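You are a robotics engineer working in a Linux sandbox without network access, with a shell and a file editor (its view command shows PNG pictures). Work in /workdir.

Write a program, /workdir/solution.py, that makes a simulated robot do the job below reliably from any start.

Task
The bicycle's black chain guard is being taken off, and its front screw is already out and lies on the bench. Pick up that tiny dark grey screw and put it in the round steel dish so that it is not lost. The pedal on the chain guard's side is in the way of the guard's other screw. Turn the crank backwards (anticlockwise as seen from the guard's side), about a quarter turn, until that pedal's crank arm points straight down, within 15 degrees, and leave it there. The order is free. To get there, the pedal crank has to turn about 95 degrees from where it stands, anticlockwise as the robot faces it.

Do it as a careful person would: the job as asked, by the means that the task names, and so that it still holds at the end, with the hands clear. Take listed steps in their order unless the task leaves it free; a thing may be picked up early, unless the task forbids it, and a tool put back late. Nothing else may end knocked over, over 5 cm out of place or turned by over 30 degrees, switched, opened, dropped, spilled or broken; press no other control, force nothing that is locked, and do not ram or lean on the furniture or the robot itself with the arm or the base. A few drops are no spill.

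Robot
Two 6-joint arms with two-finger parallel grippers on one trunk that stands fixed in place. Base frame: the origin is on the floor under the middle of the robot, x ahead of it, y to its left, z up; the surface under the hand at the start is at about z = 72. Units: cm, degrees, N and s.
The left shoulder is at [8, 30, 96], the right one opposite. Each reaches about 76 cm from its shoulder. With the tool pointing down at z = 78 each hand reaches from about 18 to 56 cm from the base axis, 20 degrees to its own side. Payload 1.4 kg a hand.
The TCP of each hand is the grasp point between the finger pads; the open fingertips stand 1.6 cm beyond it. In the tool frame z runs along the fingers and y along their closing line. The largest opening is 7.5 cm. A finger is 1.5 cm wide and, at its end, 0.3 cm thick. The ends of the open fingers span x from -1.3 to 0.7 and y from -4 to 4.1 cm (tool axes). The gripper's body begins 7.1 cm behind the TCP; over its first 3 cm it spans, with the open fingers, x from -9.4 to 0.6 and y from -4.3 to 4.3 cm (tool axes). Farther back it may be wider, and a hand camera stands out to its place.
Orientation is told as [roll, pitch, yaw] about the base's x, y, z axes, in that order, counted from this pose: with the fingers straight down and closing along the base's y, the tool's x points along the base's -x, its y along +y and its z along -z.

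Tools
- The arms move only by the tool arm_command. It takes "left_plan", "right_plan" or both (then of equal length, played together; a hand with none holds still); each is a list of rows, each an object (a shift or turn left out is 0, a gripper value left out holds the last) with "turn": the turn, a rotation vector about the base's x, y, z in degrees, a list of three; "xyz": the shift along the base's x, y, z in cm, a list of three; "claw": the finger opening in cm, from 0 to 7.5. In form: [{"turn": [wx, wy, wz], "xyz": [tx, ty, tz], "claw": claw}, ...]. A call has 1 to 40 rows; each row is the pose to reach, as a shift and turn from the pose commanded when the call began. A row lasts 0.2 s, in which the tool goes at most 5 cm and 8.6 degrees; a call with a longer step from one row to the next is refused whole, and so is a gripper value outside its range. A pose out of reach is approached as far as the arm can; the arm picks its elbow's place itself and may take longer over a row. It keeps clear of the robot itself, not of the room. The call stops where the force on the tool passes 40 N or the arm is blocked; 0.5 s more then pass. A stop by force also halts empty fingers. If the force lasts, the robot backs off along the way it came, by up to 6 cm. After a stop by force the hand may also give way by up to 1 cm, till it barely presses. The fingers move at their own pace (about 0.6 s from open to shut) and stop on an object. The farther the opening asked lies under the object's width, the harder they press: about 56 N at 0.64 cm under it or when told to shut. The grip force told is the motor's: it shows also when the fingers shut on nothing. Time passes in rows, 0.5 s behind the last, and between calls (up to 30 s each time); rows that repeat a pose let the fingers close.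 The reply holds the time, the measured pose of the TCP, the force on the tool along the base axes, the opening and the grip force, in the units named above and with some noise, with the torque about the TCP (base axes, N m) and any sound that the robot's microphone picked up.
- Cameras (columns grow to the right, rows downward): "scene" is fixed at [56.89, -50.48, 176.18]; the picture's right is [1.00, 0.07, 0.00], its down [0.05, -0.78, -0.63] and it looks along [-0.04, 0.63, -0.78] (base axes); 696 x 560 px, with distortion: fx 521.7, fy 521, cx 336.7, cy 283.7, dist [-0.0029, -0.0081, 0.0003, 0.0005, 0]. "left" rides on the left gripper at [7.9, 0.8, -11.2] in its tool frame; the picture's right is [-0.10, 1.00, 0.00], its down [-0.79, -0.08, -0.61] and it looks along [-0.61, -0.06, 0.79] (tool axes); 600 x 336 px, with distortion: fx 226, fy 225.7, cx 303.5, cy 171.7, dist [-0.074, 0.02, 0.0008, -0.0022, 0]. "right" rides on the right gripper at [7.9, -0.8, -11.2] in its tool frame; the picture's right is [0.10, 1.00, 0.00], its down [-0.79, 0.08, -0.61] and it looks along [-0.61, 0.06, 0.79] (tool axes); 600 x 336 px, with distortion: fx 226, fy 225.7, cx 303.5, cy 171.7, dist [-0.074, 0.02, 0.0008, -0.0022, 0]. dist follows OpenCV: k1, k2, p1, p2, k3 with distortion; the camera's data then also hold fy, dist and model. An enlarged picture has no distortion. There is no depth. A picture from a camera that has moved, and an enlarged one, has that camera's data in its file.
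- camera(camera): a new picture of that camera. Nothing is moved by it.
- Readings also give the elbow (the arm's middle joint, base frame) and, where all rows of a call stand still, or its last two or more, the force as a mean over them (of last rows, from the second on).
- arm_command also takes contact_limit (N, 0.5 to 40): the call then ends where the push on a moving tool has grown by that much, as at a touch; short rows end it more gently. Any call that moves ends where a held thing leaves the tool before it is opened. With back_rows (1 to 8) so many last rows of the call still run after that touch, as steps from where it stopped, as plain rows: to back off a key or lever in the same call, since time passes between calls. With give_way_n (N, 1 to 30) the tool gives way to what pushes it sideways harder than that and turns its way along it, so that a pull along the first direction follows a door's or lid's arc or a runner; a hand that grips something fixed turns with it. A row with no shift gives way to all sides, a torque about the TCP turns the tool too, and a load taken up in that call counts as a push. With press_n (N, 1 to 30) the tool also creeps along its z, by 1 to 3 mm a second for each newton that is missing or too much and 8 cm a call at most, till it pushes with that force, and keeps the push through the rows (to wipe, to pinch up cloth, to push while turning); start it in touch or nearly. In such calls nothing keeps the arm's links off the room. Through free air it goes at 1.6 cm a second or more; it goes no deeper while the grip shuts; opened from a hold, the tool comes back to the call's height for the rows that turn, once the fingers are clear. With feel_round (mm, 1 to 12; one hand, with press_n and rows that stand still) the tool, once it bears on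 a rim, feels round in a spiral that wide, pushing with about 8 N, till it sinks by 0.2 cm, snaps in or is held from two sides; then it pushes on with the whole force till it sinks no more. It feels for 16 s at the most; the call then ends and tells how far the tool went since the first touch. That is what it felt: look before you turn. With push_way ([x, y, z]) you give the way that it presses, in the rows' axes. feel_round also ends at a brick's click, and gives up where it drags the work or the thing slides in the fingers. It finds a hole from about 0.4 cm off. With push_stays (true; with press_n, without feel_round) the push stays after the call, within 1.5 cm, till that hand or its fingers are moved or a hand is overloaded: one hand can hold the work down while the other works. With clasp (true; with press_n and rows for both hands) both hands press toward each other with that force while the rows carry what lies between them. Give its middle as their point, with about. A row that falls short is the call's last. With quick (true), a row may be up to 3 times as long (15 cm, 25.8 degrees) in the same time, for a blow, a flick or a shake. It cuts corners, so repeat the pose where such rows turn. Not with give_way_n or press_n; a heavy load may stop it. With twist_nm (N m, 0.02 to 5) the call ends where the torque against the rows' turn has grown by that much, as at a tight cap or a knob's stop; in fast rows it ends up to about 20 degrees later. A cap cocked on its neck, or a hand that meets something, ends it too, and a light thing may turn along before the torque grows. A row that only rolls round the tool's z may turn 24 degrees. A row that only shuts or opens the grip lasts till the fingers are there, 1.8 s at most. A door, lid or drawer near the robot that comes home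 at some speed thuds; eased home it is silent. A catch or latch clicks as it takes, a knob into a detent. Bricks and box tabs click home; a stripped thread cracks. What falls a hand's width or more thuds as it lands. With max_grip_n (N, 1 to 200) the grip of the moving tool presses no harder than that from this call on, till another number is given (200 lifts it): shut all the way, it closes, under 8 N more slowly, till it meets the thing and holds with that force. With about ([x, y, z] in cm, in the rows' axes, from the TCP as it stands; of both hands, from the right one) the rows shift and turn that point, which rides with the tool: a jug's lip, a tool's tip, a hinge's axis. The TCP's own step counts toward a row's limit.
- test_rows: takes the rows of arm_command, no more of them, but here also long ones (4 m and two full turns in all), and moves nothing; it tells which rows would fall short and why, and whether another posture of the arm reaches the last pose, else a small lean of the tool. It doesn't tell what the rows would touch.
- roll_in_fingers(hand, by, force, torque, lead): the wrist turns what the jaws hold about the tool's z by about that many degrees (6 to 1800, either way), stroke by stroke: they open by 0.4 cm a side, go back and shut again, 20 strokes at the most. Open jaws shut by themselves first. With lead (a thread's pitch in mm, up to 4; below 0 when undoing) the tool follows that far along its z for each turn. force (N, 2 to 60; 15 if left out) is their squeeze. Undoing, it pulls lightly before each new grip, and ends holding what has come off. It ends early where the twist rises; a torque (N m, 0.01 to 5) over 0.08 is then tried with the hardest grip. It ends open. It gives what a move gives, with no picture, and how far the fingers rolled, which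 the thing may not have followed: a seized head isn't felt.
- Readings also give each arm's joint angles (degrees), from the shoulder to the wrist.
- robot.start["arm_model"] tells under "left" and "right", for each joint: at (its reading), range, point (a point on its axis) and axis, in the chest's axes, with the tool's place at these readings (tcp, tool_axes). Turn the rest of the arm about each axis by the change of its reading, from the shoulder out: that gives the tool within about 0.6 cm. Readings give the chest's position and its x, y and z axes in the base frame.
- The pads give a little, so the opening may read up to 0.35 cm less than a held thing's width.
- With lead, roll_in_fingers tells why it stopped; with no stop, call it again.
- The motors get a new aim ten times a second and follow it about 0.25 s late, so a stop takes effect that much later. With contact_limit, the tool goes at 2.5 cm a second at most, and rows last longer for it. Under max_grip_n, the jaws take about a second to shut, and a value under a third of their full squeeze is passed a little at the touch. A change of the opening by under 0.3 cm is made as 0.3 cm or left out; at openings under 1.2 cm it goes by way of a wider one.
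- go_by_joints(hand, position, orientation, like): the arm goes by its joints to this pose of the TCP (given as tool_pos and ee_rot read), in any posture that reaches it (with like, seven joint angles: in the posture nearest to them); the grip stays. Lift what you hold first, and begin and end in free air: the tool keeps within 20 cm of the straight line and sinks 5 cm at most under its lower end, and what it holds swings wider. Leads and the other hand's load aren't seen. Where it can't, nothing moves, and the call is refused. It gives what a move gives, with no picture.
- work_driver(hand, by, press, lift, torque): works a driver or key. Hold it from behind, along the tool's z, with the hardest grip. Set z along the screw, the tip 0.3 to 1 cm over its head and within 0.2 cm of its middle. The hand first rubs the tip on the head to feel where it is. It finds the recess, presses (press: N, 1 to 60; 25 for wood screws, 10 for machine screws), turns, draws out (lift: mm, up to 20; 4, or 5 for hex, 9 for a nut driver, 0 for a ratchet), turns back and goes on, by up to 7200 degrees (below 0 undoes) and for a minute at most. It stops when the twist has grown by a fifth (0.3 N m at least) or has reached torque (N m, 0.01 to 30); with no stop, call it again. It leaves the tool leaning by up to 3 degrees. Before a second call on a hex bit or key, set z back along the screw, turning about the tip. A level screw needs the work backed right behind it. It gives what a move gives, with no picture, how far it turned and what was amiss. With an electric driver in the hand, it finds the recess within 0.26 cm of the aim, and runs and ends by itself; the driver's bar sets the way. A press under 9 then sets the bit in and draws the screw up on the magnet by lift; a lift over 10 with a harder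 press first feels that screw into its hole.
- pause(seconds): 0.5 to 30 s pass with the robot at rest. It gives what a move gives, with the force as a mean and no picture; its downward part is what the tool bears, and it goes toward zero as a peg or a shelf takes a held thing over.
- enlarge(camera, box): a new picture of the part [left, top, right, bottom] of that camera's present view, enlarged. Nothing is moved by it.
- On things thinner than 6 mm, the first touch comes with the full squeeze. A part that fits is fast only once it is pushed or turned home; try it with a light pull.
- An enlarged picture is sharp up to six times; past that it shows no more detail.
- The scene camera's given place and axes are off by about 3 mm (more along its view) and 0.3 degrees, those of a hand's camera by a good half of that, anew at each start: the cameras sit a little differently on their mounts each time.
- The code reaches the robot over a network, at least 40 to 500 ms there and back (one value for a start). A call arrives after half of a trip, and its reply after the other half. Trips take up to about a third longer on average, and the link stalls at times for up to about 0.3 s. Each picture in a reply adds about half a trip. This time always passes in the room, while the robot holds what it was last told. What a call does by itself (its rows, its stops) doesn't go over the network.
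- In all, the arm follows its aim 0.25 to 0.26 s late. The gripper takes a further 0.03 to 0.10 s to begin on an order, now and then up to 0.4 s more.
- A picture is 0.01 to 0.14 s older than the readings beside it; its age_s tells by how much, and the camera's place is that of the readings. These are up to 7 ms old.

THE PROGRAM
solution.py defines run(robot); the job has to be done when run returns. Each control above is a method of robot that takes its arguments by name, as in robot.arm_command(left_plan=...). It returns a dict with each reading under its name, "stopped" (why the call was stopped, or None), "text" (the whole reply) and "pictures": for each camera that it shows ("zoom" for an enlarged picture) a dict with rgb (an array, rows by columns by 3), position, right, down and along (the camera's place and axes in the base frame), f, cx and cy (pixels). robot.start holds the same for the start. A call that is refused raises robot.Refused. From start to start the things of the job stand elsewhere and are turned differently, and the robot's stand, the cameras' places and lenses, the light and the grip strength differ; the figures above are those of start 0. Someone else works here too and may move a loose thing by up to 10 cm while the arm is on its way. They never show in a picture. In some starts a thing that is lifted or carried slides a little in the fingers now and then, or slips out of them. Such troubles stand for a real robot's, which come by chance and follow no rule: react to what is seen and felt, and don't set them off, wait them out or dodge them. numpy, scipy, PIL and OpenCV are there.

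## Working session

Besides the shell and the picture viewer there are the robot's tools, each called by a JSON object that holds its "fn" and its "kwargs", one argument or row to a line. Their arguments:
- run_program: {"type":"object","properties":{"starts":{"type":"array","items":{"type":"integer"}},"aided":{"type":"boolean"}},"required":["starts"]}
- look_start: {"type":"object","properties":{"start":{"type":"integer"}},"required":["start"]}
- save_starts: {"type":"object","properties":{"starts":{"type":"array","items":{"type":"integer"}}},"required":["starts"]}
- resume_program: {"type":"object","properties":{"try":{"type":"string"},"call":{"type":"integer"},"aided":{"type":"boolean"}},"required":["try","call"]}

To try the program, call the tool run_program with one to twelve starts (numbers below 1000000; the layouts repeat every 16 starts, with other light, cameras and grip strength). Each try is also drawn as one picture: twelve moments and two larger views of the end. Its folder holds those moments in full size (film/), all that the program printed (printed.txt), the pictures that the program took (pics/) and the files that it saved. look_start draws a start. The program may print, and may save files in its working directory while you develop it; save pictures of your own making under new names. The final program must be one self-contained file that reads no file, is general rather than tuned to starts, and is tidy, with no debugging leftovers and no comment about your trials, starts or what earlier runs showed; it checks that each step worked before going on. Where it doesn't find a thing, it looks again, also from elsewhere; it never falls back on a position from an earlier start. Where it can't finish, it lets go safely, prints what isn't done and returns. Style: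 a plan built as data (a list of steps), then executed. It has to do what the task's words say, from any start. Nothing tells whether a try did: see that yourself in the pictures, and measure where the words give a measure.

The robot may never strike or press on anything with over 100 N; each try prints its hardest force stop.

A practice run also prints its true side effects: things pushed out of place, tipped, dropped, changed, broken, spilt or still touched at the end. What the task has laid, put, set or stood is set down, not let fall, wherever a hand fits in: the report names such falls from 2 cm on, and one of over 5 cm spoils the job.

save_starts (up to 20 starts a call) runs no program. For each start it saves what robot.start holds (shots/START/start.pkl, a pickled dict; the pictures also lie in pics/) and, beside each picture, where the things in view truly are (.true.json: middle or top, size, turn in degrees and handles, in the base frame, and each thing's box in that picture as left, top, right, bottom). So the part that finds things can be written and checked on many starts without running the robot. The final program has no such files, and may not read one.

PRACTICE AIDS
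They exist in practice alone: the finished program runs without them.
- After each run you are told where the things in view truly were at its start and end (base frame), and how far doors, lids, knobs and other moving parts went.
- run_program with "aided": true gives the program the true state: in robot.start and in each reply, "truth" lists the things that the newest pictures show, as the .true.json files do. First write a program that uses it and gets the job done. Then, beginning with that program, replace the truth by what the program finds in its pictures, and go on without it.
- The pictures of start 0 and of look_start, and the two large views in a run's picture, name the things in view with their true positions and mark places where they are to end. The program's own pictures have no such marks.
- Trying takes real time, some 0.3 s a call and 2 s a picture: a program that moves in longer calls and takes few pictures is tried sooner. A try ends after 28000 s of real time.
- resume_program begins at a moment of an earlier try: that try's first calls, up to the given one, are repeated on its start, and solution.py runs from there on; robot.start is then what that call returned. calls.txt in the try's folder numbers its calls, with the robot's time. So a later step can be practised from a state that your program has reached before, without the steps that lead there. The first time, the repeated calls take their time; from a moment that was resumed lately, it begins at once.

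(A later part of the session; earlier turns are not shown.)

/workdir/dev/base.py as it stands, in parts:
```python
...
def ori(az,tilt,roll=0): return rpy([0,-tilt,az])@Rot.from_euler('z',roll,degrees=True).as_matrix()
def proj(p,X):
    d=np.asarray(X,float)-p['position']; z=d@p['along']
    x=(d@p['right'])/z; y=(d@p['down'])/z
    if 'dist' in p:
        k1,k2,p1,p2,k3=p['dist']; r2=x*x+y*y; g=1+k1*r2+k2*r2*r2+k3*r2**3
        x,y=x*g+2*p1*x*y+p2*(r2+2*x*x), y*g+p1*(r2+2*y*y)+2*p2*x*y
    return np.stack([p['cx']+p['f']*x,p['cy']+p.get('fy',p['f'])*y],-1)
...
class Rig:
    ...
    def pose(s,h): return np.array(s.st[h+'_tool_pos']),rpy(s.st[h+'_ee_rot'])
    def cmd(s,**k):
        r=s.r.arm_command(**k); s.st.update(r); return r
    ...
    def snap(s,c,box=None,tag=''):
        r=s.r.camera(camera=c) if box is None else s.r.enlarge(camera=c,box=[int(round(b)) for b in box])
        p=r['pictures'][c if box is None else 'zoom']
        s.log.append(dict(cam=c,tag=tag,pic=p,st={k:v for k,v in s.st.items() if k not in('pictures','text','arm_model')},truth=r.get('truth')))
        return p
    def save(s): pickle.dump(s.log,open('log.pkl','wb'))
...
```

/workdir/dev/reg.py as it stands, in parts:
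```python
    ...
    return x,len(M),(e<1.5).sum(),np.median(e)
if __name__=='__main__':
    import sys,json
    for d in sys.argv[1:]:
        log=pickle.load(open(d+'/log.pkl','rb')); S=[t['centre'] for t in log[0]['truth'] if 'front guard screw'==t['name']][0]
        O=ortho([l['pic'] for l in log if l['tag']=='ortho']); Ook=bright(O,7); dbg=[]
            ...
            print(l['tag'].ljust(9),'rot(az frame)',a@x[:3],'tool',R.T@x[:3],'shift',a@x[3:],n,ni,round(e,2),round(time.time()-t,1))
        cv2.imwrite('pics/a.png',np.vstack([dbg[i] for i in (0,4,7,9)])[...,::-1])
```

```bash
cd /workdir; cat > dev/e3.py <<'EOF'
def box(p,pts):
    uv=proj(p,np.array(pts,float)); h,w=p['rgb'].shape[:2]
    return [max(0,uv[:,0].min()),max(0,uv[:,1].min()),min(w,uv[:,0].max()),min(h,uv[:,1].max())]
def run(robot):
    g=Rig(robot); T={t['name']:t for t in robot.start['truth']}; sc=robot.start['pictures']['scene']
    C={k:list(g.pose(k)) for k in('left','right')}; out=[]
    def go(h,P,R,hold=0,claw=None,step=3,tag='',**k):
        p,r=C[h]; P=np.array(P,float); d=P-p; w=Rot.from_matrix(R@r.T).as_rotvec(degrees=True)
        n=int(max(1,np.ceil(np.linalg.norm(d)/step),np.ceil(np.linalg.norm(w)/6)))
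        rows=[{'xyz':list(d*i/n),'turn':list(w*i/n)} for i in list(range(1,n+1))+[n]*hold]
        if claw is not None: rows[0]['claw']=claw
        g.cmd(**{h+'_plan':rows},**k); C[h]=[P,R]; rep(h,tag)
    def rep(h,tag):
        P,R=C[h]
        out.append(f"{tag:8s} t {g.st['t']} P {P} dP {g.pose(h)[0]-P} dR {Rot.from_matrix(g.pose(h)[1]@R.T).as_rotvec(degrees=True)} F {g.st[h+'_wrist_force']} w {g.st[h+'_grip_width']} {g.st[h+'_gripper_force']} {g.st['stopped']} {[k for k in g.st if 'sound' in k]}")
    go('right',[28,-30,105],ori(30,20)); go('left',[28,30,105],ori(-30,20))
    g.snap('scene',None,'all')
    for ys in((-48,-10),(-14,24)):
        g.snap('scene',box(sc,[(x,y,72) for x in(35,85) for y in ys]),'ortho')
    g.snap('scene',box(sc,[(x,y,z) for x in(46,80) for y in(-14,30) for z in(86,112)]),'bike')
    H=np.array(T['right pedal']['centre']); hub=np.array(T['pedal crank']['pivot']); hub[0]=H[0]
    u,v=proj(sc,H); g.snap('scene',[u-60,v-48,u+60,v+48],'pedal')
    for h in('left','right'):
        g.snap(h,None,'cal'); g.snap(h,[150,30,450,198],'calz')
    go('right',[32,-20,122],ori(35,45)); go('left',[32,26,122],ori(-20,45))
    for h in('left','right'):
        g.snap(h,[150,30,450,198],'side')
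    R=ori(0,90,90)
    go('left',H-[16,0,0],R,tag='pre'); g.snap('left',[150,30,450,198],'pre')
    go('left',H-[2,0,0],R,step=1.5,tag='in'); g.snap('left',[150,30,450,198],'in')
    go('left',H-[2,0,0],R,claw=0,hold=5,tag='grip',max_grip_n=30)
    r=np.linalg.norm(H-hub); a0=np.arctan2(H[2]-hub[2],H[1]-hub[1]); A=np.linspace(a0,-np.pi/2,33)
    for k in range(4):
        p=C['left'][0]; Ps=[hub+[-2,r*np.cos(a),r*np.sin(a)] for a in A[8*k+1:8*k+9]]
        g.cmd(left_plan=[{'xyz':list(P-p)} for P in Ps]); C['left'][0]=Ps[-1]; rep('left','arc')
    P=C['left'][0]; go('left',P,R,claw=7.5,hold=4,tag='open'); go('left',P-[13,0,0],R,step=1.5,tag='out')
    go('left',[38,14,100],R); go('left',[32,26,122],ori(-20,45))
    for h in('left','right'):
        g.snap(h,[150,30,450,198],'side2')
    go('right',[28,-30,105],ori(30,20)); go('left',[28,30,105],ori(-30,20))
    g.snap('scene',box(sc,[(x,y,z) for x in(46,80) for y in(-14,30) for z in(86,112)]),'bike2')
    g.save(); open('out.txt','w').write('\n'.join(out))
EOF
cat dev/base.py dev/e3.py > solution.py
```

```text
(no output)
```

{"fn": "run_program", "kwargs": {
  "starts": [2],
  "aided": true
}}

```text
start 2: the program ran to its end; ended at 46 s after 33 calls; force stops 0; side effects: none; picture: runs/005_start2/film.png
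truly, at the start (base frame, cm): front guard screw middle [63.6, -6.9, 72.7], turned 121.0 degrees; steel parts dish middle [70.2, -21.1, 74.1], turned 10.0 degrees; pedal crank middle [78.4, 0.1, 105.8], turned to 44.0 degrees (shut 0.0, open 360.0); flat screwdriver middle [65.7, -42.6, 73.1], turned -60.0 degrees; right pedal middle [64.8, 18.0, 107.1], turned to -0.0 degrees (shut 0.0, open 360.0); brown rag middle [77.2, 36.2, 73.5], its own corners [[82.3, 38.5, 72.1], [79.8, 46.2, 72.0], [75.0, 37.9, 72.1], [83.1, 31.1, 72.1]], 25% lying open; rear guard bracket middle [73.6, 24.2, 111.0], turned to -0.0 degrees (shut 0.0, open 0.0); rear guard screw middle [73.3, 23.4, 112.7], turned -90.0 degrees; bicycle stand middle [79.9, 48.4, 88.6], turned to -0.0 degrees (shut 0.0, open 72.0); stand catch middle [71.8, 53.6, 109.1], turned to -0.0 degrees (shut 0.0, open 90.0)
truly, at the end (base frame, cm): front guard screw middle [63.6, -6.9, 72.7], turned 121.0 degrees; steel parts dish middle [70.2, -21.1, 74.1], turned 10.0 degrees; pedal crank middle [78.4, 0.1, 105.8], turned to -49.6 degrees (shut 0.0, open 360.0)
truly, parts that move: pedal crank turns from 0 (shut) to 360 (open) degrees: 44 at the start, -49.6 to 44 on the way, -49.6 at the end; right pedal turns from 0 (shut) to 360 (open) degrees: -0 at the start, -36.4 to 56 on the way, 56 at the end; rear guard bracket turns from 0 (shut) to 0 (open) degrees: -0 at the start, -0 to -0 on the way, -0 at the end; bicycle stand turns from 0 (shut) to 72 (open) degrees: -0 at the start, -0 to -0 on the way, -0 at the end; stand catch turns from 0 (shut) to 90 (open) degrees: -0 at the start, -0 to -0 on the way, -0 at the end; rear brake stirrup slides from 0 (shut) to 4 (open) mm: -0 at the start, -0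 to -0 on the way, -0 at the end; rear sprocket turns from 0 (shut) to 360 (open) degrees: 105.5 at the start, -2.2 to 105.5 on the way, -2.2 at the end; lower bell crank turns from -1 (shut) to 5 (open) degrees: -0 at the start, -0 to -0 on the way, -0 at the end
```

```bash
cd /workdir; cat runs/005_start2/out.txt | sed 's/  */ /g; s/ None//' | sed -n 5,14p; cat > dev/tagm.py <<'EOF'
import sys,pickle,numpy as np,cv2
def show(items,out,cols,w):
    ims=[]
    for name,l in items:
        im=l['pic']['rgb'] if l['cam']=='scene' else l['pic']['rgb'][::-1,::-1]
        im=cv2.resize(im,(w,int(w*im.shape[0]/im.shape[1])),interpolation=cv2.INTER_AREA).copy()
        cv2.putText(im,name,(3,14),0,.5,(255,255,0),1); ims.append(im)
    tile(ims,out,cols)
def tile(ims,out,cols):
    rows=[ims[i:i+cols] for i in range(0,len(ims),cols)]; w=max(i.shape[1] for i in ims); R=[]
    for r in rows:
        h=max(i.shape[0] for i in r); M=np.zeros((h,w*cols,3),np.uint8)
        for k,i in enumerate(r): M[:i.shape[0],k*w:k*w+i.shape[1]]=i
        R.append(M)
    cv2.imwrite(out,np.vstack(R)[...,::-1])
if __name__=='__main__':
    tags=sys.argv[1].split(','); items=[]
    for d in sys.argv[4:]:
        items+=[(d.split('start')[-1]+' '+l['cam']+' '+l['tag'],l) for l in pickle.load(open(d+'/log.pkl','rb')) if l['tag'] in tags or l['cam']+':'+l['tag'] in tags]
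    show(items,'pics/a.png',int(sys.argv[2]),int(sys.argv[3]))
EOF
python3 dev/tagm.py bike,pedal,bike2,side,side2,pre,in,calz 3 520 runs/005_start2
```

```text
pre t 14.6 P [ 48.8 18. 107.1] dP [-0.17 -0.02 0.44] dR [-0.6 -0.5 -0.1] F [-0.3, -0.2, 4.1] w 7.5 0.0 []
in t 17.4 P [ 62.8 18. 107.1] dP [-0.3 0.12 0.27] dR [-0.3 -0.7 0. ] F [-7.9, 2.3, -0.3] w 7.5 0.0 []
grip t 21.5 P [ 62.8 18. 107.1] dP [-0.1 -0.31 -0.35] dR [ 0.1 0.5 -0.8] F [-3.9, 1.4, 0.0] w 2.3 30.7 []
arc t 23.7 P [62.8 17.03 99.84] dP [-0.11 -0.23 0.62] dR [-0.1 0.1 -0.3] F [-3.6, 1.1, 3.4] w 2.3 30.4 []
arc t 26.0 P [62.8 13.24 93.58] dP [-0.18 -0.01 0.48] dR [-0.2 0. -0.3] F [-5.4, 1.9, 3.7] w 2.3 30.8 []
arc t 28.2 P [62.8 7.27 89.35] dP [-0.26 0.03 0.33] dR [-0.4 0. -0.2] F [-6.9, 4.6, 2.4] w 2.3 31.0 []
arc t 30.5 P [62.8 0.1 87.85] dP [-0.33 -0.23 0.2 ] dR [-0.5 0.1 -0.2] F [-9.2, 6.0, 3.8] w 2.3 30.3 []
open t 32.9 P [62.8 0.1 87.85] dP [-0.36 -0.31 0.26] dR [-0.6 0.1 -0.3] F [-0.4, -0.2, -0.1] w 7.45 0.1 []
out t 35.4 P [49.8 0.1 87.85] dP [ 0.25 0.02 -0.71] dR [0.3 0.6 0.1] F [3.1, -2.4, -3.2] w 7.45 0.0 []
 t 37.6 P [ 38. 14. 100.] dP [ 0.33 -0.23 -0.03] dR [-0.8 -0.3 0.1] F [4.3, -2.2, -3.2] w 7.45 0.1 []
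```

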